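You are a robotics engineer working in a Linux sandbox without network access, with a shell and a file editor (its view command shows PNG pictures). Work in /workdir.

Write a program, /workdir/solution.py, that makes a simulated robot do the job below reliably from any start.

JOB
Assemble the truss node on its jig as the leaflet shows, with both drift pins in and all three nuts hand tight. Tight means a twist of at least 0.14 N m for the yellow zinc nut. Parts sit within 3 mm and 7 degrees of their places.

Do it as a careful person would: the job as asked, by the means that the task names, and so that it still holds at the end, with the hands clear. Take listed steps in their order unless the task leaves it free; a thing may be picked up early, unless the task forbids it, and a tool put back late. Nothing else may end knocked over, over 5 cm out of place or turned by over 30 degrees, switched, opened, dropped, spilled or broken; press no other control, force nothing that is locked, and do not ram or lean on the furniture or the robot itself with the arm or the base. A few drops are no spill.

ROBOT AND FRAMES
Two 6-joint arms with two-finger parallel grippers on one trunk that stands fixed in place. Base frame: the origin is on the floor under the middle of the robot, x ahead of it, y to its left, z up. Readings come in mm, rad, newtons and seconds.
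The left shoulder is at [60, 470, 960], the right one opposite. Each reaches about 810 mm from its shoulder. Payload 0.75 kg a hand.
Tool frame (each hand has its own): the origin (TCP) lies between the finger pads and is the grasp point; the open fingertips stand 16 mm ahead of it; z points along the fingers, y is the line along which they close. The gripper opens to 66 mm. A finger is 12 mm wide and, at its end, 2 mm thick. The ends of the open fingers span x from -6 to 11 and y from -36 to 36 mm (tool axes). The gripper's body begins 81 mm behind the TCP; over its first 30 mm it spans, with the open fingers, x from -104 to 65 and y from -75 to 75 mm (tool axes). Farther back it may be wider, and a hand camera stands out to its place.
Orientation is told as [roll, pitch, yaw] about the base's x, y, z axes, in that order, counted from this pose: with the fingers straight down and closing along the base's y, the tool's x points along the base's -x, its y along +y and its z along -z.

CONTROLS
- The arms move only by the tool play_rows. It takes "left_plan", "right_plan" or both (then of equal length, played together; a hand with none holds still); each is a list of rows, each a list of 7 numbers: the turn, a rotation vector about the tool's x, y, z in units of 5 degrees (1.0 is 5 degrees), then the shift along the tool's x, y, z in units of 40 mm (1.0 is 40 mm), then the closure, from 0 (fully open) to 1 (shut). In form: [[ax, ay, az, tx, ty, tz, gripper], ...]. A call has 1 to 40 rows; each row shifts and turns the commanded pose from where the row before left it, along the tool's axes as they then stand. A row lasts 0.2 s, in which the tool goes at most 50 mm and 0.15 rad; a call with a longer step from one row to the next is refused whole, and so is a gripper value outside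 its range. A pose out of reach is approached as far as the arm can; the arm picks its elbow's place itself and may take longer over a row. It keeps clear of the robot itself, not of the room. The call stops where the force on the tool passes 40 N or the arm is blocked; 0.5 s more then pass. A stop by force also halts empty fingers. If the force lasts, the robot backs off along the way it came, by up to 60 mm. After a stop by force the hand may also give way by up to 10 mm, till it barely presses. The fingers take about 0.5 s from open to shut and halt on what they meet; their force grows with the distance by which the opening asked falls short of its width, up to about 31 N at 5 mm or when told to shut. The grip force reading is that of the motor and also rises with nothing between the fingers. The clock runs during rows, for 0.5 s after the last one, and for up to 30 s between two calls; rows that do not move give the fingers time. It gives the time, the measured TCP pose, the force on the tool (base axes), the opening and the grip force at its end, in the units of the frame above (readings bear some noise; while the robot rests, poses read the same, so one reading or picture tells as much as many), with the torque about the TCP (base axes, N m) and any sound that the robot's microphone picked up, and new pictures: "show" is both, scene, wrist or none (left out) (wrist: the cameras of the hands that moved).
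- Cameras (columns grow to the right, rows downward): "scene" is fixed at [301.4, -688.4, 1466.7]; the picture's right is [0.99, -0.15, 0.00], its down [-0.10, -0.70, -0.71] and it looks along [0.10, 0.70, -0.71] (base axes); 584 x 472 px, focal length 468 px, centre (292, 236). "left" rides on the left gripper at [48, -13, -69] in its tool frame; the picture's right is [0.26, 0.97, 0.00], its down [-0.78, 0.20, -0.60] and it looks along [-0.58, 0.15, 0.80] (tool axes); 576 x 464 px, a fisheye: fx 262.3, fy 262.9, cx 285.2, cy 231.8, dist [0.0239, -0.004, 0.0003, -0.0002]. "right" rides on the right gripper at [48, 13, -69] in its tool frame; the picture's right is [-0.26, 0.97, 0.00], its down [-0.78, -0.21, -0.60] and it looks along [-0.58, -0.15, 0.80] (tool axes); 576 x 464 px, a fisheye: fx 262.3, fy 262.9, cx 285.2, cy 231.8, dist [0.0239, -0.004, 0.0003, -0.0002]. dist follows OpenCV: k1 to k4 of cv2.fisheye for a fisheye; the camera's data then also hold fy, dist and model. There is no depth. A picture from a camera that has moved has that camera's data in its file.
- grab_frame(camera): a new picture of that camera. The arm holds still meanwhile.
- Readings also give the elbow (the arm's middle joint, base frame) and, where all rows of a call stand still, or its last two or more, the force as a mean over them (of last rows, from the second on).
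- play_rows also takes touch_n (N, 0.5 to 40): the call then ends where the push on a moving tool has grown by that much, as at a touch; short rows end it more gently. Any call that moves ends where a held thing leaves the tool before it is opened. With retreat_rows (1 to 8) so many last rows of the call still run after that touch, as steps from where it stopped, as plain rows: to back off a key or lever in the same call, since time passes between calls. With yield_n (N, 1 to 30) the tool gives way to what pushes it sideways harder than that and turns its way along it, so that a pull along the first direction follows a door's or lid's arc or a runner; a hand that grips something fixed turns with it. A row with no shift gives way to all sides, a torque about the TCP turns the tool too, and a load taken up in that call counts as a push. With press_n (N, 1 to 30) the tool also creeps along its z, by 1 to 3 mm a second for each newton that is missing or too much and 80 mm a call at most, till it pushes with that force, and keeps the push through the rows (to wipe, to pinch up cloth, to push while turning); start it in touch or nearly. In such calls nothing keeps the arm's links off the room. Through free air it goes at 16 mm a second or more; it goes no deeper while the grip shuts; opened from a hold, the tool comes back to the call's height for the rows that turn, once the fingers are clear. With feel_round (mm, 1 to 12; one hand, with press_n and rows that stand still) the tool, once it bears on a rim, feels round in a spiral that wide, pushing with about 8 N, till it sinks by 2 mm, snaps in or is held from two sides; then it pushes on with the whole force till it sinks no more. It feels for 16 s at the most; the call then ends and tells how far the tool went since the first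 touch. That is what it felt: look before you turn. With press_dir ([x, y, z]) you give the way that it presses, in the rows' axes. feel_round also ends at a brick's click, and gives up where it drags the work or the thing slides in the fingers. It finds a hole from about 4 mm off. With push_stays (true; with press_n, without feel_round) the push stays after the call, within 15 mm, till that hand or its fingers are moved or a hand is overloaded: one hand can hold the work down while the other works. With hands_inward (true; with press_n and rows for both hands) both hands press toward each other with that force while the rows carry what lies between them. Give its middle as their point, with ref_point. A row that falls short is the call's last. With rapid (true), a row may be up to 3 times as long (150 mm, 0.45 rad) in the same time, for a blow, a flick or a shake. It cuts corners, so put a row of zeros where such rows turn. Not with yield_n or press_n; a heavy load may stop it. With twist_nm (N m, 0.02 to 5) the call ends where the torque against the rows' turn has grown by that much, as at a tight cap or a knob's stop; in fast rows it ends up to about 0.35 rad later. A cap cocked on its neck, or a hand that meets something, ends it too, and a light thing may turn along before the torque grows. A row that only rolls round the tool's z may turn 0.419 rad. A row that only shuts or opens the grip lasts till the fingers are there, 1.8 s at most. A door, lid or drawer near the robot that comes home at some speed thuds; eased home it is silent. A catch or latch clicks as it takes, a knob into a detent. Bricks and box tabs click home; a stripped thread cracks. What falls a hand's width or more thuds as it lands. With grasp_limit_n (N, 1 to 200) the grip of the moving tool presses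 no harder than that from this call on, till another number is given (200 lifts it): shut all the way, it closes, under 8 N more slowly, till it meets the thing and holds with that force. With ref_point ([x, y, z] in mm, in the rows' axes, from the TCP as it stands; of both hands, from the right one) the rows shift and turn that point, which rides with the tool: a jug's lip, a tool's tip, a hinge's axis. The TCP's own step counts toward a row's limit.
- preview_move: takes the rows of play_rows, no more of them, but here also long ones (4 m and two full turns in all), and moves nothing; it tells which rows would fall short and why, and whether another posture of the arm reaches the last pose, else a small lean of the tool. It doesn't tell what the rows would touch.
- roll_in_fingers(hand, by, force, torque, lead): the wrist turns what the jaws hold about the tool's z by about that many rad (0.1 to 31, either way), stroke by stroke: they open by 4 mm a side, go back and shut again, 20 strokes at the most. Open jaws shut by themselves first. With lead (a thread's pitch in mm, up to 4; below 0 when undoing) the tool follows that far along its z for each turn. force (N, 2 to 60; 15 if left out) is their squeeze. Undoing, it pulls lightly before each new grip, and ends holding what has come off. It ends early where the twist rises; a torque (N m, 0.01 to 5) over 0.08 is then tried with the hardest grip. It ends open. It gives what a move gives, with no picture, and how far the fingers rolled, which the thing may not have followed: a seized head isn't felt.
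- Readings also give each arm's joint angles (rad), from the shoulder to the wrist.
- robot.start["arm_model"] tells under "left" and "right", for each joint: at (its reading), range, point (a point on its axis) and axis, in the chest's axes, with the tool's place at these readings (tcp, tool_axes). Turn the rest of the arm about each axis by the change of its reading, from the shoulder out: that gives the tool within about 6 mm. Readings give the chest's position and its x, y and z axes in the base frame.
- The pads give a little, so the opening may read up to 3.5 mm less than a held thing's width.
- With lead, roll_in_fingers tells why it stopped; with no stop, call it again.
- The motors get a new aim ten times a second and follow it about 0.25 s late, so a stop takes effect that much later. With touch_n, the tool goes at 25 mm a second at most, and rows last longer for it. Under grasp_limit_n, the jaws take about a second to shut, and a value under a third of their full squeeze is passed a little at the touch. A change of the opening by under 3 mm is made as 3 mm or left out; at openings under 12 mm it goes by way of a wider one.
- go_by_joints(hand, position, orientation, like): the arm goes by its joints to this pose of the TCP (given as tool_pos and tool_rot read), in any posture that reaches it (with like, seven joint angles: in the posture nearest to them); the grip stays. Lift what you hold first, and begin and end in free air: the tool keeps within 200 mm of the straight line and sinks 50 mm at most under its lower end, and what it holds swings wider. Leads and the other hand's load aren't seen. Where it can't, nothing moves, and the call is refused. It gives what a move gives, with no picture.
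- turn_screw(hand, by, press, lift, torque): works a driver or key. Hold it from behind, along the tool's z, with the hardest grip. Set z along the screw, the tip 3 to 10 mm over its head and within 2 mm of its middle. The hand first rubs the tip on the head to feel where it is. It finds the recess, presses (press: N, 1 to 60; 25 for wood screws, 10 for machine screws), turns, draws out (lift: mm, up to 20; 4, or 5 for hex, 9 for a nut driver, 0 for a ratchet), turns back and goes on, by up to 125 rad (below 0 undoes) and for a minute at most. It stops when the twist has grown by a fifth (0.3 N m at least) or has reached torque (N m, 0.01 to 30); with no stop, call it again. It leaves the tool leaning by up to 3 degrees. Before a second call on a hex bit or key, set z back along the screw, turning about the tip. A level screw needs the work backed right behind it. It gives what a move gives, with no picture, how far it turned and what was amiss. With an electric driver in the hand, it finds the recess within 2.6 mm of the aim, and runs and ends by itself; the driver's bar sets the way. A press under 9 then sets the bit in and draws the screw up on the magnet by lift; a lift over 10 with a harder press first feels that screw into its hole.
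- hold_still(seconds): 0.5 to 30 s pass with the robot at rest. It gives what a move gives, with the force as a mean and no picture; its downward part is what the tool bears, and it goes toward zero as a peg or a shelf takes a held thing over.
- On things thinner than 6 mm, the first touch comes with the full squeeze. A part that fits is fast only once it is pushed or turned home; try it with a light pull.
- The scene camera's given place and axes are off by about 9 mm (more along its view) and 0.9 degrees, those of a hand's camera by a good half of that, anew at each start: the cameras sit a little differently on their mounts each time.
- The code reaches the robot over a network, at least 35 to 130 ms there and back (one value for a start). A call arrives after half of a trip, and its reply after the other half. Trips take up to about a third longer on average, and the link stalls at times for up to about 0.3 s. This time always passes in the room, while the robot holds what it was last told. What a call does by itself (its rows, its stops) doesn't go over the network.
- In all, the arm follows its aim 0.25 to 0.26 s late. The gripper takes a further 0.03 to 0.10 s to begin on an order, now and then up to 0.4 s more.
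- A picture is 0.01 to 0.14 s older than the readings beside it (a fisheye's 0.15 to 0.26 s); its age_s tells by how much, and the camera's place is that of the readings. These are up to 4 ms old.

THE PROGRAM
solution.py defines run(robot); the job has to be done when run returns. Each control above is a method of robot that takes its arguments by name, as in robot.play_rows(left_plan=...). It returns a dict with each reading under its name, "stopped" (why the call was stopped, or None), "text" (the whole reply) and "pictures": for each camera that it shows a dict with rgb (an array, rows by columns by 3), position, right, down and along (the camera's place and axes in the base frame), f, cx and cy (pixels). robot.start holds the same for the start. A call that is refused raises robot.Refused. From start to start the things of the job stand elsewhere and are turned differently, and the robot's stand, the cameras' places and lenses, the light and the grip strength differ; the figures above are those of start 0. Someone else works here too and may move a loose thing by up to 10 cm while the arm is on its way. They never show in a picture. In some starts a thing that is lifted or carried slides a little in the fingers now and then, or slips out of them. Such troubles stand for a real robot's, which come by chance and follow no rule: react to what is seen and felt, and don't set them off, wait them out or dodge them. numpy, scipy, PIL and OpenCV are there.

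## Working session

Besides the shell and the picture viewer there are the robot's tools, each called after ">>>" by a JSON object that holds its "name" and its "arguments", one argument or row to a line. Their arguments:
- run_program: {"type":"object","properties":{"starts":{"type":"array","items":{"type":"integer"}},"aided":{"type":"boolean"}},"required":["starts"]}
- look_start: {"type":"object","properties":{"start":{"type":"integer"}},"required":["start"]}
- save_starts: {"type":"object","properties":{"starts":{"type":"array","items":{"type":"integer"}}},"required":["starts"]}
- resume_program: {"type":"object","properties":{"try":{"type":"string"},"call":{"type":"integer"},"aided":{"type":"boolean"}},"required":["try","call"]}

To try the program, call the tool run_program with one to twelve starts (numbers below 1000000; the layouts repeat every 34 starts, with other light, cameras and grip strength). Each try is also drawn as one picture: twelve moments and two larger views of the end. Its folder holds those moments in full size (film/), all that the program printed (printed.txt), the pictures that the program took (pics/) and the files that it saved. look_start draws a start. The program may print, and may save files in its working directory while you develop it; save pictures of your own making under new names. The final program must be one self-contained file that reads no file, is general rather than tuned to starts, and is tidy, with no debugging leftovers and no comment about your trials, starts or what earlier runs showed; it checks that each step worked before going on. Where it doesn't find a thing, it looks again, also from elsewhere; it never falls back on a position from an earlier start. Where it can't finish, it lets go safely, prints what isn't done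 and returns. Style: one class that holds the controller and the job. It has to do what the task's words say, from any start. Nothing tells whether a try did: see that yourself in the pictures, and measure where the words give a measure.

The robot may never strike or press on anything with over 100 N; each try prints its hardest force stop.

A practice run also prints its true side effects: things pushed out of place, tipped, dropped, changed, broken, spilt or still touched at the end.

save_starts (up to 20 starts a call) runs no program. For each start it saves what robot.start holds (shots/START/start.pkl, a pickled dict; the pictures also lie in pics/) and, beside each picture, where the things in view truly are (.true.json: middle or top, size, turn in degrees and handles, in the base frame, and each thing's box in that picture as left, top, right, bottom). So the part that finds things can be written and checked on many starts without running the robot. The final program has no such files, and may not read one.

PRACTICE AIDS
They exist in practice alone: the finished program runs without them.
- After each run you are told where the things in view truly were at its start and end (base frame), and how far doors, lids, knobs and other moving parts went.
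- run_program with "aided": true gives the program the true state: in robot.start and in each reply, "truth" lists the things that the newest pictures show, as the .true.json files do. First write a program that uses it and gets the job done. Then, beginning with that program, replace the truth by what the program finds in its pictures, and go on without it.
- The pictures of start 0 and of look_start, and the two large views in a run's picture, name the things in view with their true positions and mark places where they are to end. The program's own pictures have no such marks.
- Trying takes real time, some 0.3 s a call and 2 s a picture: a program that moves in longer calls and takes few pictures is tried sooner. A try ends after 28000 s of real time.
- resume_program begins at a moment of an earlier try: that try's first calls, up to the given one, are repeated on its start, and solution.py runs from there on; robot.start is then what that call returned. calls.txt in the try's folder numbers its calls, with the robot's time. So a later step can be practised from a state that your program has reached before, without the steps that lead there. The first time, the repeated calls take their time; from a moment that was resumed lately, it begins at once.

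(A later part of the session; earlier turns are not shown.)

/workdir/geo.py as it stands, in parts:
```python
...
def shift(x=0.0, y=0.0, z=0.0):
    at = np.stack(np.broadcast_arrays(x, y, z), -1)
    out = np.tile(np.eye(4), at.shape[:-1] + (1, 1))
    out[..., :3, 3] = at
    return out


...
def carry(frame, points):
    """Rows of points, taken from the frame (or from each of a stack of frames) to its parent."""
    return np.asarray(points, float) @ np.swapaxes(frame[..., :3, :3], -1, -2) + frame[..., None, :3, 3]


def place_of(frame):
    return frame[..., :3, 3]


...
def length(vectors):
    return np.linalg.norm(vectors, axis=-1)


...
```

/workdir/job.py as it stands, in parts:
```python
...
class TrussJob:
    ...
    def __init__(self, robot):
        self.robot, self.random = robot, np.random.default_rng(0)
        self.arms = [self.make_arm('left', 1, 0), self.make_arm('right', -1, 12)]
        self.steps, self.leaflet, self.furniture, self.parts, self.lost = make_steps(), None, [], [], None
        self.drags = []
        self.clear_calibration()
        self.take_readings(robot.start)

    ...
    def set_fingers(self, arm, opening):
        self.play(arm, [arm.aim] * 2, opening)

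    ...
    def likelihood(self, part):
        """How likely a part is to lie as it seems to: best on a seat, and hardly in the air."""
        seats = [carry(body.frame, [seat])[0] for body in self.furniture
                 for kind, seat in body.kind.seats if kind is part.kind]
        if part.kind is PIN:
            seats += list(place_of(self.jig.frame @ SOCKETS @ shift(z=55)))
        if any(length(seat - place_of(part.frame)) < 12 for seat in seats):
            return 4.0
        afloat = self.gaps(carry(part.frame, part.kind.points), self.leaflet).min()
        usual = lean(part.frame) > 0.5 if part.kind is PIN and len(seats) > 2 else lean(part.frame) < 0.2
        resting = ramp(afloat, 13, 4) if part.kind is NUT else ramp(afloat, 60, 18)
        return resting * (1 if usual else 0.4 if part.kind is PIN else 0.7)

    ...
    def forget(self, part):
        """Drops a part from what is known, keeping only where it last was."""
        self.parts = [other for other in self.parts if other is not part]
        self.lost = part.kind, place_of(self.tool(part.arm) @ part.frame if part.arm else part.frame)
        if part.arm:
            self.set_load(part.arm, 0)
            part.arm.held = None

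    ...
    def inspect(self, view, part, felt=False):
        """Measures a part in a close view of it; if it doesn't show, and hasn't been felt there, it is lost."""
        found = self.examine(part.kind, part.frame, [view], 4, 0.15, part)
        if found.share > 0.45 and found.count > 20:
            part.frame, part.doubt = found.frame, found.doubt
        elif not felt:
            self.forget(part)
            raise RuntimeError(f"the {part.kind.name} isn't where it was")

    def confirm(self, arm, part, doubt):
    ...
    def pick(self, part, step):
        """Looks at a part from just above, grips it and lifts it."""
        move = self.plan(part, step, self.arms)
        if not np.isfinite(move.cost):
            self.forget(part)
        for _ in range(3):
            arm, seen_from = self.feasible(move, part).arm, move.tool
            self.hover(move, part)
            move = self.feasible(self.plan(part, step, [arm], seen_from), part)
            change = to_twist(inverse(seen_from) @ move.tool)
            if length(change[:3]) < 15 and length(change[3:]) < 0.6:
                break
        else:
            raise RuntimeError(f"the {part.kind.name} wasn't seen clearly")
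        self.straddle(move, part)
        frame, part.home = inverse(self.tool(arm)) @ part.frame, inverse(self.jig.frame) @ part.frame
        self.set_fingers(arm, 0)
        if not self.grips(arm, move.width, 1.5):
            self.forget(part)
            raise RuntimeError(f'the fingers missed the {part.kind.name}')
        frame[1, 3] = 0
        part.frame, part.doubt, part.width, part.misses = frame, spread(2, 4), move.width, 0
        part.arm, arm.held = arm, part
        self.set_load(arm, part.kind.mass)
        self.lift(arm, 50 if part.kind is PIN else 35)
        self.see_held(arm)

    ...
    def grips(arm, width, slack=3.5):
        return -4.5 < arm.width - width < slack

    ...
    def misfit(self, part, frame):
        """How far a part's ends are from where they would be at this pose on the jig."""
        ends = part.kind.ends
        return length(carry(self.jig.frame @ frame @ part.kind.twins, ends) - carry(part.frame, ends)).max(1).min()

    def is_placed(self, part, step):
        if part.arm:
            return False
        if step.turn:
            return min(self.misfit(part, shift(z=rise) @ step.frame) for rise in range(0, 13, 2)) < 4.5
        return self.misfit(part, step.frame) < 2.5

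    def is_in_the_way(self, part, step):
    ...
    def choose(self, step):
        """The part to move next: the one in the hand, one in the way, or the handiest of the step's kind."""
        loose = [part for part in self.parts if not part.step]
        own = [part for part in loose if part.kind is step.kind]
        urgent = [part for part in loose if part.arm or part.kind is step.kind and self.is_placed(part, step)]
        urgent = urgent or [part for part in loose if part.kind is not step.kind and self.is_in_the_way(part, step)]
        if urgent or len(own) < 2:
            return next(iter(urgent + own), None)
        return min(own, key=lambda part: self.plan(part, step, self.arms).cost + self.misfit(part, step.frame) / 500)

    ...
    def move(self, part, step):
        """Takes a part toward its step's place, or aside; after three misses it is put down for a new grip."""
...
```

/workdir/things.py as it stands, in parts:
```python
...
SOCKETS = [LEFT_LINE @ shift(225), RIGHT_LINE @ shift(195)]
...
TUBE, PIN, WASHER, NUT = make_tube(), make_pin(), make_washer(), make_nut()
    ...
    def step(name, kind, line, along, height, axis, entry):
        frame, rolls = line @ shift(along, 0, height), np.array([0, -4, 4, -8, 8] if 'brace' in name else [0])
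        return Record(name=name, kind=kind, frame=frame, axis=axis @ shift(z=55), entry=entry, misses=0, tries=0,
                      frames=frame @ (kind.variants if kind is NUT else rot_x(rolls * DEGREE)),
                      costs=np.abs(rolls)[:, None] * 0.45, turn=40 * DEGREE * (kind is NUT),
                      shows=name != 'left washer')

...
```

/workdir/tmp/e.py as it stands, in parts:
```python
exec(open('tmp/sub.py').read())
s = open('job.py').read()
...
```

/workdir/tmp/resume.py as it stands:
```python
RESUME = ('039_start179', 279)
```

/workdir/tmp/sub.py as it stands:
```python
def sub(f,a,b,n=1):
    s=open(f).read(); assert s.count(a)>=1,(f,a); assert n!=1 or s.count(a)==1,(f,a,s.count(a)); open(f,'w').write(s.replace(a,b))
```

```bash
cd /workdir && sed -n 540,782p job.py
```

```text
    # ------------------------------------------------------------ planning

    def reach_costs(self, arm, tools, mass):
        """The cost of the arm's posture, with this mass in the hand, at each pose of the tool and a little above it.

        Poses like those at which this step has gone wrong cost more, so that the next try is a different one.
        """
        out = np.full(tools.shape[:-2], np.inf)
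        near = length(place_of(tools) - HAND * tools[..., :3, 2] - arm.shoulder) < 606
        tools = tools[near]
        joints = self.solve(arm, tools)
        room = stand_room(forward(arm, joints))
        costs = strain(joints) + 0.3 * np.minimum(strain(self.solve(arm, shift(z=30) @ tools)), 20)
        costs += np.where(room > 3, 3 * ramp(room, 25, 3) ** 2, np.inf)
        if mass > 0.1:
            costs += 4 * np.maximum(shoulder_load(arm, joints, mass) - SHOULDER_LIMIT + 0.8, 0) ** 2
        for tool in arm.mishaps:
            costs += (length(tools[:, :2, 3] - tool[:2, 3]) < 25) * ramp(unlikeness(tools, tool), 0.6, 0)
        out[near] = costs
        return out

    def crowding(self, tools, widths, hulls):
        """The cost of what is near the hand as it comes down to each of these grips."""
        def room(points):
            return np.minimum(nearness(points, hulls, 6), points[..., 2] - TABLE).min(-1)

        wide = carry(tools, hand_points(widths + 2 * self.GAP))
        tips = carry(tools, hand_points(widths)[..., hand_points(0)[:, 2] > 10, :])
        touch = np.minimum(room(wide), room(tips))
        side = np.min([room(wide + (0, 0, rise)) for rise in (5, 14, 28)] + [room(tips + (0, 0, 5))], 0)
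        costs = 0.5 * ramp(touch, 5, 0) + 3 * ramp(touch, 0, -1.5) + 4 * ramp(side, 4.5, -0.5) ** 2
        return np.where((touch > -1.5) & (side > -0.5), costs, np.inf)

    def holds(self, arm, kind, frames, grips, hulls=None, turn=0.0, near=None):
        """For each of the frames and each grip: the least cost among the part's twins, and that twin's pose.

        turn: the grip must serve as well with the part turned this far clockwise. near: a tool pose to keep near.
        """
        seats = kind.twins[:, None] @ grips.frames
        rises = np.einsum('fi,tgij->ftgj', frames[:, 2, :3], seats[..., :3, :3])
        frame, twin, grip = able = np.nonzero((rises[..., 2] < -0.3) & (np.abs(rises[..., 1]) < 0.6))
        tools = frames[frame] @ seats[twin, grip]
        costs = self.reach_costs(arm, tools, kind.mass) + 2 * rises[able][:, 1] ** 2
        if turn:
            costs += self.reach_costs(arm, (frames @ rot_z(-turn))[frame] @ seats[twin, grip], kind.mass)
        if near is not None:
            costs += 2 * unlikeness(tools, near)
        if hulls is not None:
            within = np.isfinite(costs)
            costs[within] += self.crowding(tools[within], grips.widths[grip[within]], hulls)
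        table = np.full(rises.shape[:3], np.inf)
        table[able] = costs
        return table.min(1), frames[:, None] @ kind.twins[table.argmin(1)]

    def grip_costs(self, kind, frames, hulls):
        """The cost of the best grip by either arm on a part at each of these poses."""
        costs = [self.holds(arm, kind, frames, kind.grips, hulls)[0] + kind.grips.costs for arm in self.arms]
        return np.min(costs, (0, 2))

    def free_spots(self, kind, hulls):
        """The spots where a part of this kind has room to be put down, and their costs."""
        spots, costs = make_spots(kind)
        points = carry(self.jig.frame @ spots, kind.points)
        free = nearness(points + (0, 0, 14), hulls, 13).min(1) > 12
        free &= nearness(points, hulls[len(JIG.shape.hulls):], 20).min(1) > 19
        return self.jig.frame @ spots[free], costs[free]

    def plan(self, part, step, arms, near=None):
        """The cheapest next move of a part by one of these arms: to its step's place, or to a spot for a new grip.

        Without a step the part is only put aside. A held part that can go nowhere else goes back where it lay.
        """
        kind, hulls, grips = part.kind, self.obstacles(part), part.kind.grips
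        if part.arm:
            # Fingertips that reach a little too deep only let the part go from that much higher.
            grips = make_grips([(inverse(part.frame) @ shift(z=-4), part.width, 0)])
        starts = [(np.zeros((1, 1)), part.frame[None, None]) if part.arm
                  else self.holds(arm, kind, part.frame[None], grips, hulls, near=near) for arm in arms]

        def best_move(frames, step, extra):
            moves = []
            for arm, (costs, sources) in zip(arms, starts):
                onward, targets = self.holds(arm, kind, frames, grips, hulls, step.turn if step else 0)
                total = costs + grips.costs + onward + extra
                target, best = np.unravel_index(total.argmin(), total.shape)
                moves.append(Record(arm=arm, cost=total.min(), step=step, tool=sources[0, best] @ grips.frames[best],
                                    width=grips.widths[best], target=inverse(self.jig.frame) @ targets[target, best]))
            return min(moves, key=lambda move: move.cost)

        def cost_after(spots, hulls=None):
            return np.min([(self.holds(arm, kind, spots, kind.grips, hulls)[0] + costs).min(1)
                           for arm, costs in zip(self.arms, ends)], 0)

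        best = best_move(self.jig.frame @ step.frames, step, step.costs) if step else Record(cost=np.inf)
        if best.cost < 3.5:
            return best
        spots, extras = self.free_spots(kind, hulls)
        extras += 2.5 if step else 2 * ramp(np.abs(spots[:, 1, 3]), 220, 60)
        ends = [kind.grips.costs] * 2
        if step:
            ends = [(self.holds(arm, kind, self.jig.frame @ step.frames, kind.grips, hulls, step.turn)[0]
                     + step.costs).min(0) + kind.grips.costs for arm in self.arms]
        bounds = np.min([(self.holds(arm, kind, spots, grips)[0] + costs + grips.costs).min(1)
                         for arm, (costs, _) in zip(arms, starts)], 0) + cost_after(spots) + extras
        for index in np.argsort(bounds)[:40]:
            if bounds[index] + 0.3 < best.cost:
                move = best_move(spots[[index]], None, cost_after(spots[[index]], hulls)[0] + extras[index])
                best = move if move.cost < best.cost else best
        if part.arm and not np.isfinite(best.cost):
            return Record(arm=part.arm, cost=99, step=None, target=part.home)
        return best

    def pulls_at(self, part, point, hulls):
        """The ways to pull a part by this point: each shift, the pose in which it leaves the part, and its cost.

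        A nut should stay clear of edges; one that leans or stands on its side falls flat if moved along its hole.
        """
        kind, lever, shares = part.kind, point - place_of(part.frame), np.linspace(0, 1, 5)[:, None]
        pulls = ring(np.vstack([circle(26, 16), circle(50, 16)]), 0)
        spins = np.cross(lever, pulls)[:, 2] / (lever @ lever + kind.half[0] ** 2 / 3)
        ways = pose(point + shares[..., None] * pulls, rot_z(shares * spins)[..., :3, :3]) @ shift(*-point) @ part.frame
        room, ends = nearness(carry(ways, kind.points) + (0, 0, 2), hulls, 2).min(-1), ways[-1]
        able = (room.min(0) > np.minimum(room[0], 1) - 1) & (place_of(inverse(self.jig.frame) @ ends)[:, 0] > -95)
        costs = length(pulls) / 50 + self.random.uniform(0, 0.8, len(pulls))
        costs += sum(2 * (length(pulls - earlier) < 15) for earlier in self.drags)
        if kind is NUT:
            bottom = carry(part.frame, kind.points)[:, 2].min()
            costs += 8 * (self.gaps(ring(place_of(ends)[:, :2], bottom - 7), part) > -3)
            if lean(part.frame) > 0.3:
                costs += 4 * (np.abs(unit(pulls) @ unit(part.frame[:3, 2] * (1, 1, 0))) < 0.75)
                ends = shift(*place_of(ends)[:, :2].T, bottom + kind.half[2])
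        return pulls[able], ends[able], costs[able] + np.minimum(self.grip_costs(kind, ends[able], hulls), 15)

    def plan_drag(self, part):
        """The best way to drag a part that is hard to grip to where it is easier, or None if that isn't worth while.

        The shut fingertips reach into a hole or press on the part's top; a leaning nut is pushed from behind its rim.
        """
        kind, hulls, best = part.kind, self.obstacles(part), None
        limit = self.grip_costs(kind, part.frame[None], hulls)[0] - 1 - len(self.drags)
        behind = 11 * (kind is NUT and 0.3 < lean(part.frame) < 1.2)
        for point in carry(part.frame, [(x, 0, 0) for x in kind.holes or [0]]) if limit > 5 else []:
            pulls, ends, after = self.pulls_at(part, point, hulls)
            column = point + np.outer(np.arange(0, 45, 0.5), (0, 0, 1))
            top = column[distance(carry(inverse(part.frame), column), kind.shape.hulls) < 0][-1]
            tips = shift(*np.moveaxis(top + np.array([-behind * unit(pulls), pulls]), -1, 0))
            tools = tips[:, :, None, None] @ rot_z(turns(24))[:, None] @ PRESSER.frames
            for arm in self.arms:
                costs = self.reach_costs(arm, tools, 0)
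                within = np.isfinite(costs)
                costs[within] += self.crowding(tools[within], -2 * self.GAP, hulls)
                total = costs.max(0) + PRESSER.costs + after[:, None, None]
                if total.min(initial=np.inf) < limit:
                    limit, (pull, yaw, tilt) = total.min(), np.unravel_index(total.argmin(), total.shape)
                    best = Record(arm=arm, tool=tools[0, pull, yaw, tilt], last=tools[1, pull, yaw, tilt],
                                  pull=pulls[pull], end=ends[pull])
        return best

    def plan_strokes(self, nut):
        """The arm and the grip that best turn a nut on its stud, the heading where a stroke begins, and its span."""
        headings, hulls, options = turns(72), self.obstacles(nut), []
        tools = shift(*place_of(nut.frame)) @ rot_z(headings)[:, None] @ SPANNER.frames
        for arm in self.arms:
            costs = self.reach_costs(arm, tools, 0) + SPANNER.costs + 0.2 * arm.parked
            within = np.isfinite(costs)
            costs[within] += self.crowding(tools[within], SPANNER.widths[0] + 4, hulls)
            for flats in range(1, 6):
                worst = np.max([np.roll(costs, back, 0) for back in range(12 * flats + 3)], 0) + 3 / flats
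                first, grip = np.unravel_index(worst.argmin(), worst.shape)
                options.append(Record(cost=worst.min(), arm=arm, grip=SPANNER.frames[grip], first=headings[first],
                                      span=flats * FLAT))
        return min(options, key=lambda option: option.cost)

    @staticmethod
    def feasible(move, part):
        if not np.isfinite(move.cost):
            raise RuntimeError(f'no way was found to handle the {part.kind.name}')
        return move

    # ------------------------------------------------------------ handling

    def hover(self, move, part):
        self.travel(move.arm, shift(z=self.HOVER) @ move.tool, WIDEST)
        self.inspect(self.look(move.arm), part)

    def close_in(self, arm, tool, opening):
        """Brings the hand down to just above this pose, and gives the place of the fingertips at it."""
        tips = carry(tool, [TIP])[0]
        self.go(arm, shift(z=24) @ tool, 10, opening=opening)
        self.settle(arm, shift(z=12) @ tool, tips, (1, 1, 3))
        return tips

    def straddle(self, move, part):
        """Brings the open fingers down on either side of a part."""
        tips = self.close_in(move.arm, move.tool, move.width + 2 * self.GAP)
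        self.go(move.arm, shift(z=-1.0 * (part.kind is WASHER)) @ move.tool, 6, free=False)
        if self.miss(move.arm, move.tool, tips)[2] > 1.5:
            self.go(move.arm, shift(z=-1.5) @ move.tool, 4, free=False)

    def feel_for(self, step):
        """Feels whether a lost part has fallen into this step's place, where it wouldn't show."""
        part = Record(kind=step.kind, frame=self.jig.frame @ step.frame, arm=None, step=step.name, fast=True)
        move = self.feasible(self.plan(part, step, self.arms), part)
        self.travel(move.arm, shift(z=self.HOVER) @ move.tool, WIDEST)
        self.look(move.arm)
        self.straddle(move, part)
        self.set_fingers(move.arm, 0)
        felt = self.grips(move.arm, move.width, 1.5)
        if felt:
            self.parts, self.lost = self.parts + [part], None
        self.let_go(move.arm, move.width)
        return felt

    def free_up(self, part):
        """Drags a part out of a tight place, if a close look bears the need out; it has then to be found again."""
        for _ in range(2):
            drag, seen = self.plan_drag(part), place_of(part.frame)
            if not drag:
                return False
            self.hover(drag, part)
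        arm, tools = drag.arm, shift(*place_of(part.frame) - seen) @ np.array([drag.tool, drag.last])
        self.drags.append(drag.pull)
        self.close_in(arm, tools[0], 0)
        self.go(arm, shift(z=-9) @ tools[0], 4, free=False)
        self.follow(arm, self.solve(arm, shift(z=-9) @ tools[1]), 4, free=False)
        self.lift(arm, self.HOVER)
        part.frame = drag.end
        self.forget(part)
        return True

    def pick(self, part, step):
        """Looks at a part from just above, grips it and lifts it."""
        move = self.plan(part, step, self.arms)
        if not np.isfinite(move.cost):
            self.forget(part)
        for _ in range(3):
            arm, seen_from = self.feasible(move, part).arm, move.tool
            self.hover(move, part)
            move = self.feasible(self.plan(part, step, [arm], seen_from), part)
            change = to_twist(inverse(seen_from) @ move.tool)
            if length(change[:3]) < 15 and length(change[3:]) < 0.6:
                break
```

```bash
cd /workdir && cat things.py; cat dev.py; cat mk.sh res.sh
```

```text
from arm import *


# ---------------------------------------------------------------- the jig; its origin is under the chord's middle

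TABLE = 740.0
PLATE_TOP, GUSSET_TOP, CHORD_TOP, STUD_TOP = 12.0, 36.0, 52.0, 58.5
TUBE_LINE, LEFT_LINE, RIGHT_LINE = rot_z(0.0), rot_z(45 * DEGREE), rot_z(-45 * DEGREE)
STUDS = [TUBE_LINE @ shift(75), LEFT_LINE @ shift(95), RIGHT_LINE @ shift(95)]
SOCKETS = [LEFT_LINE @ shift(225), RIGHT_LINE @ shift(195)]
PITCH = 1.75  # of the studs' thread
LEAD, FLAT = PITCH / (2 * np.pi), np.pi / 3  # how far a nut sinks in one rad; the angle from one flat to the next
THREAD = 10.0  # how far over its seat a nut catches the thread


def make_jig():
    plate = oblong(-29.6, 224.6, -195, 195)
    pieces = [
        solid([ring(plate, 0), ring(plate, PLATE_TOP - 0.8), ring(plate - 0.8 * np.sign(plate), PLATE_TOP)], BLUE, 5),
        moved(prism(oblong(PLATE_TOP, CHORD_TOP, -24.9, 24.9, 1.7), -180, 180, RED, step=5),
              pose((0, 0, 0), [[0, 1, 0], [0, 0, 1], [1, 0, 0]])),
        prism([(24, -115), (59.7, -115), (101.7, -73), (101.7, 73), (59.7, 115), (24, 115)], 27.7, GUSSET_TOP, RED),
        block(188.3, 205.3, -25.5, 25.5, PLATE_TOP, 22, BLUE, creases=True),
        block(188.3, 205.3, 19.1, 25.5, 22, 40, BLUE, creases=True),
        block(188.3, 205.3, -25.5, -19.1, 22, 40, BLUE, creases=True)]
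    stud = solid([ring(circle(radius, 16), z) for radius, z in ((5.95, GUSSET_TOP), (5.95, 55.5), (5.1, STUD_TOP))],
                 GREY, step=2.5, creases=True)
    pieces += [moved(stud, frame) for frame in STUDS]
    for x, y, _ in place_of(np.array(SOCKETS)):
        pieces += [block(x - 18.8, x + 18.8, y - 18.8, y + 18.8, PLATE_TOP, GUSSET_TOP, BLUE, creases=True),
                   bore(6.75, PLATE_TOP, GUSSET_TOP, BLUE, (x, y))]
    return join(*pieces)


def jig_probe(shape):
    spots = grid(np.arange(-20, 220, 17), np.arange(-187, 190, 22))
    red = distance(ring(spots, 32), shape.hulls[1:3]) < -4
    blue = distance(ring(spots, 32), shape.hulls[1:3]) > 15
    around = thinned(block(-45, 240, -210, 210, 0, 1, step=10).points, 25)
    return make_probe(np.vstack([ring(spots[red], GUSSET_TOP), ring(spots[blue], PLATE_TOP)]),
                      np.repeat([RED, BLUE], [red.sum(), blue.sum()]), around, BLUE)


JIG = Record(shape=make_jig())
JIG.probe = jig_probe(JIG.shape)
JIG_COLOUR = np.array([4.62, 4.73, 4.82])  # the mean of the logarithms of its blue and its red in white light

# The leaflet leans back from its front edge, where its origin is.
LEAFLET = Record(
    shape=solid([ring(oblong(0, 195, -212, 212), 0), ring(oblong(132, 140, -212, 212), 268)], GREY, 20),
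    probe=make_probe(
        [(z / 2, y, z) for z in (5, 20, 60, 130, 200) for y in np.linspace(-204, 204, 9)], GREY,
        [(-10, y, 0) for y in np.linspace(-200, 200, 12)] + [(z / 2, y, z) for y in (-225, 225) for z in (3, 20, 60)],
        GREY),
    seats=[])


# ---------------------------------------------------------------- the parts; z is along a part's hole or a pin

def grip(at, tilt, depth=TIP[2], offset=TIP[0]):
    """The tool's pose when it closes along y on the point at, which lies this far along the fingers."""
    return shift(*at) @ rot_y(tilt) @ DOWN @ shift(-offset, 0, -depth)


def flat_grips(width, bottom, limit, edge=0.0, cost=0.0, base=np.eye(4)):
    """Grips on a flat part with the fingertips' lower corner at the height bottom: pose, width and cost of each.

    In a tilted grip that corner comes nearer to the part's middle by edge.
    """
    grips = []
    for tilt in np.arange(-limit, limit + 1, 5) * DEGREE:
        toward = np.clip(tilt / (10 * DEGREE), -1, 1) * edge
        height = bottom + 5 * np.abs(np.sin(tilt)) - toward * np.sin(tilt)
        grips.append((base @ grip((0, 0, height), tilt, offset=TIP[0] - toward), width, cost + (tilt / 0.5) ** 2))
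    return grips


def make_grips(grips):
    frames, widths, costs = (np.array(column) for column in zip(*grips))
    return Record(frames=frames, widths=widths, costs=costs)


def make_kind(name, count, paint, shape, holes, mass, twins, variants, stances, grips):
    """A kind of part.

    holes: their places along x. twins: turns that leave the part as it was. variants: turns that its paint alone
    hardly shows. stances: ways it may lie, each with the lowest and highest its middle may be over the table.
    """
    corners = np.vstack([hull.corners for hull in shape.hulls])
    half, random = corners.max(0), np.random.default_rng(0)
    cloud = random.uniform(-half - 7, half + 7, (20000, 3))
    outside = distance(cloud, shape.hulls)
    level = np.abs(cloud[:, 2]) < (2 if holes else np.inf)
    metal = level & (outside < -0.7) & np.all([length(cloud[:, :2] - (x, 0)) > 6.8 for x in holes], axis=0)
    probe = make_probe(cloud[metal][:60], paint, cloud[level & (outside > 3) & (outside < 7)][:60], paint)
    end = (half[0] - 20, 0, 0) if half[0] > 20 else (0, 0, max(0.6 * half[2], 15))
    return Record(name=name, count=count, paint=paint, shape=shape, mass=mass, twins=twins, variants=variants,
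                  holes=holes, stances=stances, grips=make_grips(grips), half=half, ends=np.outer((1, -1), end),
                  probe=probe, area=4 * np.sort(half)[1:].prod(), points=thinned(np.vstack([corners, shape.points]), 5))


def either_way_up(frames):
    return np.concatenate([frames, rot_x(np.pi) @ frames])


def make_tube():
    tab = prism([(-80, -17), (-77, -19.9), (-3, -19.9), (-3, 19.9), (-77, 19.9), (-80, 17)], -3.9, 3.9, RED,
                creases=True)
    pipe = moved(prism(circle(16.85, 40), -20, 80, RED, creases=True), rot_y(np.pi / 2))
    grips = [(shift(12 + 6 * abs(tilt)) @ rot_x(roll) @ rot_z(flip) @ grip((0, 0, 0), tilt, depth, 2.5), 33.7,
              (tilt / 0.6) ** 2 + roll ** 2 + 1.5 * (depth > 6))
             for roll in np.arange(-60, 61, 10) * DEGREE for tilt in np.arange(-40, 41, 10) * DEGREE
             for flip in (0, np.pi) for depth in (6, 11)]
    variants = (rot_z(turns(2))[:, None] @ rot_x(np.array([0, -35, 35]) * DEGREE)).reshape(-1, 4, 4)
    return make_kind('tube strut', 1, RED, join(tab, pipe, bore(6.75, -3.9, 3.9, RED, (-60, 0))), [-60], 0.42,
                     rot_x(turns(2)), variants, [(rot_x(roll * DEGREE), 15, 50) for roll in (-38, 0, 38)], grips)


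def make_brace(name, paint, half, mass):
    holes = [20 - half, half - 20]
    shape = join(prism(oblong(0.2 - half, half - 0.2, -19.8, 19.8, 3), -3.95, 3.95, paint),
                 *(bore(6.85, -3.95, 3.95, paint, (x, 0)) for x in holes))
    return make_kind(name, 1, paint, shape, holes, mass, either_way_up(rot_z(turns(2))), rot_z(turns(1)),
                     [(np.eye(4), 3, 58)], flat_grips(40, -6.0, 45) + flat_grips(40, -3.2, 45, cost=0.3))


def make_pin():
    shape = solid([ring(circle(radius, 16), z) for radius, z in ((3.9, -42.5), (6.3, -27.5), (6.3, 27.5), (3.9, 42.5))],
                  DARK, step=2)
    end_on = 35 * DEGREE  # at this tilt the hand's camera looks along the pin
    grips = [(grip((0, 0, station), tilt, depth, 2.5), 12.6,
              (tilt + 0.4) ** 2 + 2 * ramp(abs(tilt - end_on), 0.7, 0.2) + (depth > 7) * 0.3 + abs(station - 14) / 100)
             for station in (4, 14, 22) for depth in (7, 13) for tilt in np.arange(-70, 71, 10) * DEGREE]
    return make_kind('drift pin', 2, DARK, shape, [], 0.07, rot_z(turns(24)), rot_z(turns(1)),
                     [(np.eye(4), 52, 55), (rot_y(np.pi / 2), 5, 58)], grips)


def make_washer():
    shape = join(prism(circle(14.05), -1.5, 1.5, GREY, creases=True), bore(6.4, -1.5, 1.5, GREY))
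    return make_kind('washer', 3, GREY, shape, [0], 0.01, either_way_up(rot_z(turns(24))), rot_z(turns(1)),
                     [(np.eye(4), 1, 55)], flat_grips(28, -2.8, 30, 2.5) + flat_grips(28, -1.4, 30, 2.5, 0.5))


def make_nut():
    shape = join(prism(circle(10.95, 6), -4.9, 4.9, ZINC, step=2, creases=True), bore(5.9, -4.9, 4.9, ZINC))
    grips = flat_grips(19, -3.0, 35, 1.5) + flat_grips(21.9, -3.0, 55, 1.5, 3.0, rot_z(np.pi / 6))
    grips += flat_grips(19, -3.0, 20, 0, 0.7, shift(3.5)) + flat_grips(19, -3.0, 20, 0, 0.7, shift(-3.5))
    return make_kind('nut', 3, ZINC, shape, [0], 0.015, either_way_up(rot_z(turns(6))), rot_z(turns(18)[:3]),
                     [(np.eye(4), 4, 20), (np.eye(4), 20, 64), (rot_x(np.pi / 2), 8, 25)], grips)


TUBE, PIN, WASHER, NUT = make_tube(), make_pin(), make_washer(), make_nut()
LONG_BRACE, SHORT_BRACE = make_brace('long brace', GREY, 85, 0.41), make_brace('short brace', YELLOW, 70, 0.33)
KINDS = [LONG_BRACE, SHORT_BRACE, WASHER, TUBE, PIN, NUT]
SPANNER = make_grips(flat_grips(19, -1.8, 35, 1.5))  # grips on a nut that is on its stud
PRESSER = make_grips(flat_grips(0, 0, 60, 5))  # the shut fingertips on a part's top

# The wooden stands hardly show on the wooden table; they are placed by the parts on their seats.
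HOLDER = Record(shape=join(block(-110.5, 114.5, -85, 85, 0, 10), block(54, 114.5, -85, 85, 10, 40),
                           block(-3, 3, -80, 80, 10, 18)),
                seats=[(WASHER, (0, y, 19.5)) for y in (-58, 0, 58)] + [(PIN, (85, y, 52.5)) for y in (-40, 40)])
REST = Record(shape=join(block(-125, 125, -100, 100, 0, 8), block(-122, 41, 40, 50, 8, 21),
                         block(-122, 41, -50, -40, 8, 21), block(53, 122, -45, -35, 8, 21)),
              seats=[(LONG_BRACE, (-85, 0, 25)), (SHORT_BRACE, (0, 0, 25))])


def make_steps():
    """The leaflet's steps: each part's place on the jig, the stud or socket it meets, and how far down it slides.

    frames: poses in which it may be brought there, at these costs; a brace that leans a little drops flat.
    turn: how far it is turned to catch the thread. shows: whether it stands out from what it lies on.
    """
    def step(name, kind, line, along, height, axis, entry):
        frame, rolls = line @ shift(along, 0, height), np.array([0, -4, 4, -8, 8] if 'brace' in name else [0])
        return Record(name=name, kind=kind, frame=frame, axis=axis @ shift(z=55), entry=entry, misses=0, tries=0,
                      frames=frame @ (kind.variants if kind is NUT else rot_x(rolls * DEGREE)),
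                      costs=np.abs(rolls)[:, None] * 0.45, turn=40 * DEGREE * (kind is NUT),
                      shows=name != 'left washer')

    steps = [step('tube strut', TUBE, TUBE_LINE, 135, 40, STUDS[0], 22.5),
             step('long brace', LONG_BRACE, LEFT_LINE, 160, 40, STUDS[1], 22.5),
             step('short brace', SHORT_BRACE, RIGHT_LINE, 145, 40, STUDS[2], 22.5)]
    steps += [step(side + ' drift pin', PIN, socket, 0, 54.5, socket, 32)
              for side, socket in zip(('left', 'right'), SOCKETS)]
    for kind, height, entry in ((WASHER, 45.5, 14.5), (NUT, 52, 11.5)):
        steps += [step(f'{side} {kind.name}', kind, stud, 0, height, stud, entry)
                  for side, stud in zip(('middle', 'left', 'right'), STUDS)]
    return steps


def make_spots(kind):
    """Where a part may be put down, on the chord or on the table before it: poses on the jig and their costs."""
    stances, headings, rows = [rot_y(np.pi / 2 * (kind is PIN))], turns(16), [(0, CHORD_TOP, 0)]
    if kind is TUBE:
        stances, headings = rot_x(np.array([0, -35, 35]) * DEGREE), np.array([-105, -90, -75, 75, 90, 105]) * DEGREE
        rows = [(-78, 0, 0)]
    elif kind is WASHER or kind is NUT:
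        headings, rows = turns(12)[:2], rows + [(-68, 0, 0.5)]
    spots = [(shift(x, y, z + kind.half[1 if kind is PIN else 2]) @ rot_z(yaw) @ stance,
              cost + np.sin(yaw) ** 2 * (kind is PIN) + abs(stance[2, 1]))
             for x, z, cost in rows for y in np.arange(-150, 151, 20) for yaw in headings for stance in stances]
    return np.array([frame for frame, _ in spots]), np.array([cost for _, cost in spots])


import pickle, time, traceback, io, glob
RESUME = None
SHARED = {k: globals()[k] for k in ('JIG', 'LEAFLET', 'HOLDER', 'REST', 'TUBE', 'PIN', 'WASHER', 'NUT', 'LONG_BRACE', 'SHORT_BRACE')}
class Saver(pickle.Pickler):
    def persistent_id(s, o): return next((k for k, v in SHARED.items() if v is o), None) if type(o) is Record else None
class Loader(pickle.Unpickler):
    def persistent_load(s, k): return SHARED[k]
class Logged:
    def __init__(s, robot):
        s.r = robot; s.start = robot.start; s.Refused = robot.Refused; s.job = None
        s.log = [dict(name='start', k={}, o=s.strip(robot.start))]
    def strip(s, o):
        o = dict(o)
        o['pictures'] = {c: {**{k: v for k, v in p.items() if k != 'rgb'}, 'png': cv2.imencode('.png', p['rgb'], [16, 1])[1].tobytes()} for c, p in (o.get('pictures') or {}).items()}
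        return o
    def note(s, what, **k): s.log.append(dict(name='note', what=what, **k))
    def __getattr__(s, name):
        def call(**k):
            j = s.job
            state = {a.name: dict(aim=a.aim, drift=a.drift, offsets=a.offsets.copy(), held=a.held.kind.name if a.held else None) for a in j.arms} if j else None
            stack = [f.name for f in traceback.extract_stack()[:-1] if f.filename == __file__] if '__file__' in globals() else [f.name for f in traceback.extract_stack()[-9:-1]]
            try: o = getattr(s.r, name)(**k)
            except Exception as e:
                s.log.append(dict(name='refused', k=k, e=str(e))); raise
            s.log.append(dict(name=name, k=k, o=s.strip(o), state=state, stack=stack, cpu=time.process_time()))
            return o
        return call
def run(robot):
    r = Logged(robot)
    try:
        r.job = Job(r)
        if RESUME: r.job.restore(*RESUME)
        r.job.run()
    except Exception:
        print(traceback.format_exc()[-900:])
    finally:
        pickle.dump(r.log, open('log.pkl', 'wb'))
class Job(TrussJob):
    def note(s, what, **k): s.robot.note(what, **k)
    def match(s, view, kind, guess, doubt, blockers):
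        s.fit = super().match(view, kind, guess, doubt, blockers)
        return s.fit
    def examine(s, *a, **k):
        s.trial = super().examine(*a, **k); return s.trial
    def snap(s, arm):
        v = super().snap(arm); v.index = sum(e['name'] != 'note' for e in getattr(s.robot, 'log', [0])) - 1; s.lastview = v; return v
    def look(s, arm):
        before = s.tool(arm); v = super().look(arm); d = to_twist(inverse(before) @ s.tool(arm))
        s.note('jig', view=v.index, arm=arm.name, share=s.fit.share, count=s.fit.count, placed=s.fit.placed, change=d, camera=arm.camera, frame=v.frame, jig=s.jig.frame)
        return v
    def see_held(s, arm):
        before = arm.held.frame; super().see_held(arm); v = s.lastview; f = s.fit
        s.note('held', view=v.index, kind=arm.held.kind.name, share=f.share, count=f.count, placed=inverse(arm.camera) @ arm.held.frame, change=to_twist(arm.held.frame @ inverse(before)), width=arm.width, frame=arm.held.frame)
    def confirm(s, arm, part, doubt):
        before = part.frame; super().confirm(arm, part, doubt); v = s.lastview
        s.note('inspect', view=v.index, kind=part.kind.name, share=s.fit.share, count=s.fit.count, placed=inverse(v.frame) @ part.frame, change=place_of(part.frame) - place_of(before), frame=part.frame, onjig=inverse(s.jig.frame) @ part.frame, confirm=True)
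    def proof_twist(s, arm, axis):
        t = super().proof_twist(arm, axis); s.note('proof', twist=round(t, 2), width=arm.width); print('twist', round(t, 2)); return t
    def plan_strokes(s, nut):
        m = super().plan_strokes(nut); s.note('strokes', arm=m.arm.name, cost=round(m.cost, 2), tilt=round(lean(m.grip) / DEGREE), span=round(m.span / DEGREE)); return m
    def enter(s, move):
        r = super().enter(move); s.note('enter', ok=bool(r), misses=move.step.misses); return r
    def recover(s):
        s.note('mishap'); super().recover()
    def inspect(s, view, part, felt=False):
        before = part.frame
        try: super().inspect(view, part, felt)
        finally:
            v = s.lastview; t = s.trial
            s.note('inspect', view=v.index, kind=part.kind.name, share=t.share, count=t.count, placed=inverse(v.frame) @ t.frame, change=place_of(t.frame) - place_of(before), frame=t.frame, onjig=inverse(s.jig.frame) @ t.frame)
    def go(s, arm, tool, *a, **k):
        super().go(arm, tool, *a, **k)
        s.note('go', by=traceback.extract_stack()[-2].name, miss=s.miss(arm, tool, carry(tool, [TIP])[0]), turn=to_twist(inverse(tool) @ s.tool(arm))[3:], z=tool[2, 3])
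    def follow(s, arm, way, *a, **k):
        q0 = arm.joints; r = super().follow(arm, way, *a, **k)
        s.note('follow', arm=arm.name, q0=q0, way=np.atleast_2d(way), q=arm.joints, aim=arm.aim, drift=arm.drift, load=arm.load, by=traceback.extract_stack()[-2].name, free=k.get('free', True), direct=k.get('direct')); return r
    def plan(s, part, step, arms, near=None):
        t = time.process_time(); m = super().plan(part, step, arms, near)
        if not hasattr(m, 'tool'): s.note('noplan', kind=part.kind.name); return m
        s.note('plan', kind=part.kind.name, held=bool(part.arm), arm=m.arm.name, cost=m.cost, step=m.step.name if m.step else None, target=m.target, tool=m.tool, took=time.process_time() - t)
        return m
    def find_parts(s, views, kinds):
        super().find_parts(views, kinds)
        s.note('parts', parts=[(p.kind.name, p.frame, getattr(p, 'share', 0)) for p in s.parts], jig=s.jig.frame)
    base = 0
    def calls(s): return s.base + sum(e['name'] not in ('note', 'refused') for e in s.robot.log) - 1
    def checkpoint(s, label):
        b = io.BytesIO(); Saver(b).dump({k: v for k, v in vars(s).items() if k not in ('robot', 'lastview', 'base', 'fit', 'trial') and not callable(v)})
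        s.note('checkpoint', label=label, call=s.calls(), state=b.getvalue())
    def restore(s, run, call):
        log = pickle.load(open(glob.glob(f'/workdir/runs/{run}*/log.pkl')[0], 'rb'))
        e = next(e for e in log if e.get('what') == 'checkpoint' and e['call'] == call)
        fresh = s.arms; vars(s).update(Loader(io.BytesIO(e['state'])).load()); s.base = call
        for a, f in zip(s.arms, fresh): vars(a).update({**vars(f), **vars(a)})
        if not isinstance(s.drags, list): s.drags = []
        for st in s.steps: st.tries = min(st.tries, 1)
    def attempt(s, step):
        s.checkpoint(step.name); return super().attempt(step)
    def plan_drag(s, part):
        t = time.process_time(); m = super().plan_drag(part)
        if m: s.note('drag', kind=part.kind.name, arm=m.arm.name, pull=m.pull.round(), toolz=m.tool[:3, 2].round(2), took=round(time.process_time() - t, 1))
        return m
    def free_up(s, part):
        r = super().free_up(part)
        if r: print('dragged', part.kind.name)
        return r
#!/bin/bash
cd /workdir
{ cat geo.py; for f in vis.py arm.py things.py job.py; do tail -n +2 $f; done; cat /dev/null "$@"; } > solution.py
python -c "import ast;ast.parse(open('solution.py').read())"
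#!/bin/bash
# res.sh RUN CALL [more files]: build a dev solution that restores that checkpoint
cd /workdir; echo "RESUME = ('$1', $2)" > tmp/resume.py; shift; shift; ./mk.sh dev.py tmp/resume.py "$@"
```

```bash
cd /workdir && cp job.py old/job_v8.py && python - <<'E'
exec(open('tmp/sub.py').read())
sub('job.py', """        self.drags = []
        self.clear""", """        self.drags, self.blanks = [], []
        self.clear""")
sub('job.py', '''        """How likely a part is to lie as it seems to: best on a seat, and hardly in the air."""
        seats = [carry(body.frame, [seat])[0] for body in self.furniture
                 for kind, seat in body.kind.seats if kind is part.kind]
        if part.kind is PIN:
            seats += list(place_of(self.jig.frame @ SOCKETS @ shift(z=55)))
        if any(length(seat - place_of(part.frame)) < 12 for seat in seats):
            return 4.0
''', '''        """How likely a part is to lie as it seems to: best on a seat, hardly in the air or at a place left empty."""
        trust = 0.25 ** sum(kind is part.kind and length(at - place_of(part.frame)) < 15 for kind, at in self.blanks)
        seats = [carry(body.frame, [seat])[0] for body in self.furniture
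                 for kind, seat in body.kind.seats if kind is part.kind]
        if part.kind is PIN:
            seats += list(place_of(self.jig.frame @ SOCKETS @ shift(z=55)))
        if any(length(seat - place_of(part.frame)) < 12 for seat in seats):
            return 4 * trust
''')
sub('job.py', "        return resting * (1 if usual", "        return trust * resting * (1 if usual")
sub('job.py', '''        elif not felt:
            self.forget(part)
''', '''        elif not felt:
            self.blanks.append((part.kind, place_of(part.frame)))
            self.forget(part)
''')
sub('job.py', '''        self.set_fingers(arm, 0)
        if not self.grips(arm, move.width, 1.5):
''', '''        self.blanks.append((part.kind, place_of(part.frame)))
        self.set_fingers(arm, 0)
        if not self.grips(arm, move.width, 1.5):
''')
sub('job.py', '''        return self.misfit(part, step.frame) < 2.5
''', '''        # A washer that lies this near to its place can only be round the stud.
        return self.misfit(part, step.frame) < (6 if part.kind is WASHER else 2.5)
''')
sub('job.py', '''        """The part to move next: the one in the hand, one in the way, or the handiest of the step's kind."""
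''', '''        """The part to move next: one in the hand, at the step's place or in the way, else the handiest of its kind."""
''')
sub('job.py', '''if part.arm or part.kind is step.kind and self.is_placed(part, step)]''', '''if part.arm or part.kind is step.kind and self.misfit(part, step.frame) < 40]''')
E
awk 'length>120' job.py; grep -n "def choose" -A 12 job.py; python show.py 043_start194 195 235 -q | head -60
```

```text
969:    def choose(self, step):
970-        """The part to move next: one in the hand, at the step's place or in the way, else the handiest of its kind."""
971-        loose = [part for part in self.parts if not part.step]
972-        own = [part for part in loose if part.kind is step.kind]
973-        urgent = [part for part in loose if part.arm or part.kind is step.kind and self.misfit(part, step.frame) < 40]
974-        urgent = urgent or [part for part in loose if part.kind is not step.kind and self.is_in_the_way(part, step)]
975-        if urgent or len(own) < 2:
976-            return next(iter(urgent + own), None)
977-        return min(own, key=lambda part: self.plan(part, step, self.arms).cost + self.misfit(part, step.frame) / 500)
978-
979-    def attempt(self, step):
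980-        """One move toward a step: a search, a part taken to its place or to a spot, or a nut run down.
981-
   jig v195 share 0.68 n 319 change [-0.49 -0.1  -0.6 ] [ 0.02 -0.09 -0.02]
   held drift pin v195 share 0.70 n 66 change [ 0.01 -0.   -0.02] [-0.05 -0.17 -0.22] w 12.2
   jig v206 share 0.71 n 291 change [ 0.52 -0.2   0.34] [ 0.01  0.09 -0.01]
   held drift pin v206 share 0.11 n 10 change [-0.11 -0.04 -0.03] [ 0.08 -0.69  0.07] w 12.2
   enter {'ok': True, 'misses': 0}
   jig v212 share 0.69 n 199 change [ 0.24 -0.01  0.3 ] [-0.    0.05  0.01]
   inspect drift pin v212 share 0.88 n 57 change [ 0.35 -0.44  0.37] at [ 495.5  -110.93  794.95] onjig [ 138.25 -138.31   54.87] yaw -44.9 lean 0.3
== middle washer call 212 index 212
   plan washer held False right cost 1.25 -> middle washer [75.  -0.  45.5] toolz [ 0.18  0.18 -0.97] took 0.1
   plan washer held False right cost 1.24 -> middle washer [75.  -0.  45.5] toolz [ 0.18  0.18 -0.97] took 0.2
   plan washer held False right cost 1.24 -> middle washer [75.  -0.  45.5] toolz [ 0.16  0.2  -0.97] took 0.2
   plan washer held False right cost 1.24 -> middle washer [75.  -0.  45.5] toolz [ 0.16  0.2  -0.97] took 0.2
   jig v215 share 0.71 n 54 change [ 0.3  -0.48 -0.18] [ 0.02  0.02 -0.02]
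   inspect washer v215 share 0.71 n 51 change [ 0.52 -0.77 -0.2 ] at [ 554.29 -243.54  758.85] onjig [ 197.73 -270.61   18.73] yaw -68.0 lean 0.0
   plan washer held False right cost 1.24 -> middle washer [75.   0.  45.5] toolz [ 0.16  0.2  -0.97] took 0.1
   jig v227 share 0.55 n 32 change [0.8  0.18 0.73] [-0.05  0.14 -0.04]
   held washer v227 share 0.15 n 10 change [-0.06  0.02 -0.11] [-0.04 -0.3   0.02] w 25.0
   plan washer held True right cost 0.13 -> middle washer [75.   0.  45.5] toolz [-0. -0.  1.] took 0.0
   jig v230 share 0.63 n 160 change [-1.12  0.77 -0.43] [-0.04 -0.24 -0.1 ]
   held washer v230 share 0.17 n 10 change [ 0.12 -0.03 -0.28] [-0.28  0.25  0.09] w 25.0
   jig v232 share 0.66 n 144 change [-0.06 -0.01  0.01] [-0.02 -0.01  0.01]
   held washer v232 share 0.14 n 9 change [ 0.01 -0.02 -0.13] [-0.18  0.24 -0.1 ] w 25.0
   jig v235 share 0.66 n 140 change [-0.19 -0.25 -0.28] [ 0.   -0.03  0.03]
   held washer v235 share 0.10 n 3 change [ 0.03 -0.03 -0.03] [-0.06 -0.01 -0.07] w 25.0
   enter {'ok': True, 'misses': 0}
```

```bash
cd /workdir && ./res.sh 043_start194 212 && ls runs | tail -15
```

```text
042_start191
042_start192
042_start193
043_start194
043_start195
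043_start196
043_start200
043_start202
043_start203
043_start213
043_start219
043_start231
043_start232
043_start267
043_start269
```

>>> {"name": "resume_program", "arguments": {
  "try": "043_start194",
  "call": 212
}}

```text
start 194: the program ran to its end; ended at 1304 s after 365 calls; force stops 0; side effects: none; picture: runs/044_start194/film.png
truly, at the start (base frame, mm): long flat brace middle [341.0, 346.0, 765.0], turned -77.0 degrees; short flat brace middle [424.0, 365.0, 765.0], turned -77.0 degrees; tube strut middle [566.0, 409.0, 757.0], turned 15.0 degrees; drift pin middle [633.0, -283.0, 792.0], turned -108.0 degrees; drift pin middle [608.0, -359.0, 792.0], turned -108.0 degrees; large washer middle [557.0, -240.0, 759.0], turned -108.0 degrees; large washer middle [540.0, -295.0, 759.0], turned -108.0 degrees; large washer middle [522.0, -350.0, 759.0], turned -108.0 degrees; yellow zinc nut middle [281.0, -226.0, 745.0], turned 96.0 degrees; yellow zinc nut middle [566.0, -141.0, 757.0], turned -125.0 degrees; yellow zinc nut middle [282.0, -116.0, 745.0], turned 31.0 degrees; brace rest middle [424.0, 365.0, 750.0], turned -77.0 degrees; fixings holder middle [542.0, -296.0, 760.0], turned -108.0 degrees
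truly, at the end (base frame, mm): long flat brace middle [474.0, 142.0, 780.0], turned 45.0 degrees; short flat brace middle [463.0, -73.0, 780.0], turned -45.0 degrees; tube strut middle [496.0, 29.0, 780.0], turned -90.0 degrees; drift pin middle [520.0, 188.0, 795.0], turned 154.0 degrees; drift pin middle [498.0, -108.0, 795.0], turned -79.0 degrees; large washer middle [436.0, 30.0, 785.0], turned -113.0 degrees; large washer middle [428.0, 97.0, 785.0], turned -99.0 degrees; large washer middle [427.0, -37.0, 785.0], turned -114.0 degrees; yellow zinc nut middle [427.0, -37.0, 792.0], turned 39.0 degrees; yellow zinc nut middle [435.0, 30.0, 792.0], turned -67.0 degrees; yellow zinc nut middle [427.0, 97.0, 792.0], turned 50.0 degrees; brace rest middle [424.0, 365.0, 750.0], turned -77.0 degrees; fixings holder middle [542.0, -296.0, 760.0], turned -108.0 degrees
twist 0.36
twist 0.32
twist 0.35
The truss node is assembled.
```

```bash
cd /workdir && ./res.sh 043_start196 202
```

```text
(no output)
```

>>> {"name": "resume_program", "arguments": {
  "try": "043_start196",
  "call": 202
}}

```text
start 196: the program ran to its end; ended at 1520 s after 527 calls; force stops 2, the hardest at 40 N; side effects: none; picture: runs/045_start196/film.png
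truly, at the start (base frame, mm): long flat brace middle [356.0, 351.0, 765.0], turned -96.0 degrees; short flat brace middle [440.0, 342.0, 765.0], turned -96.0 degrees; tube strut middle [525.0, 387.0, 765.0], turned 176.0 degrees; drift pin middle [464.0, -284.0, 792.0], turned -81.0 degrees; drift pin middle [477.0, -363.0, 792.0], turned -81.0 degrees; large washer middle [377.0, -280.0, 759.0], turned -81.0 degrees; large washer middle [387.0, -337.0, 759.0], turned -81.0 degrees; large washer middle [396.0, -394.0, 759.0], turned -81.0 degrees; yellow zinc nut middle [570.0, -477.0, 745.0], turned 174.0 degrees; yellow zinc nut middle [517.0, -107.0, 757.0], turned 106.0 degrees; yellow zinc nut middle [672.0, -171.0, 745.0], turned 89.0 degrees; fixings holder middle [389.0, -337.0, 760.0], turned -81.0 degrees; brace rest middle [440.0, 342.0, 750.0], turned -96.0 degrees; truss node leaflet middle [749.0, 89.0, 873.0], turned -77.0 degrees
truly, at the end (base frame, mm): long flat brace middle [473.0, 94.0, 780.0], turned 45.0 degrees; short flat brace middle [462.0, -122.0, 780.0], turned 135.0 degrees; tube strut middle [494.0, -20.0, 780.0], turned -89.0 degrees; drift pin middle [520.0, 140.0, 795.0], turned 18.0 degrees; drift pin middle [497.0, -157.0, 795.0], turned 158.0 degrees; large washer middle [435.0, -21.0, 785.0], turned 7.0 degrees; large washer middle [428.0, 48.0, 785.0], turned 36.0 degrees; large washer middle [427.0, -87.0, 785.0], turned -113.0 degrees; yellow zinc nut middle [427.0, 47.0, 792.0], turned -95.0 degrees; yellow zinc nut middle [435.0, -20.0, 792.0], turned 55.0 degrees; yellow zinc nut middle [427.0, -87.0, 792.0], turned 76.0 degrees; fixings holder middle [389.0, -336.0, 760.0], turned -81.0 degrees; brace rest middle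 [440.0, 342.0, 750.0], turned -96.0 degrees
the fingers missed the drift pin
the fingers missed the drift pin
the drift pin isn't where it was
the fingers missed the drift pin
the drift pin isn't where it was
the drift pin isn't where it was
the right arm was stopped in row 6 (right hand): the force on the tool passed its limit at 40 N (the readings are from after the stop); the commanded pose is now the measured one
twist 0.45
twist 0.48
twist 0.41
The truss node is assembled.
```

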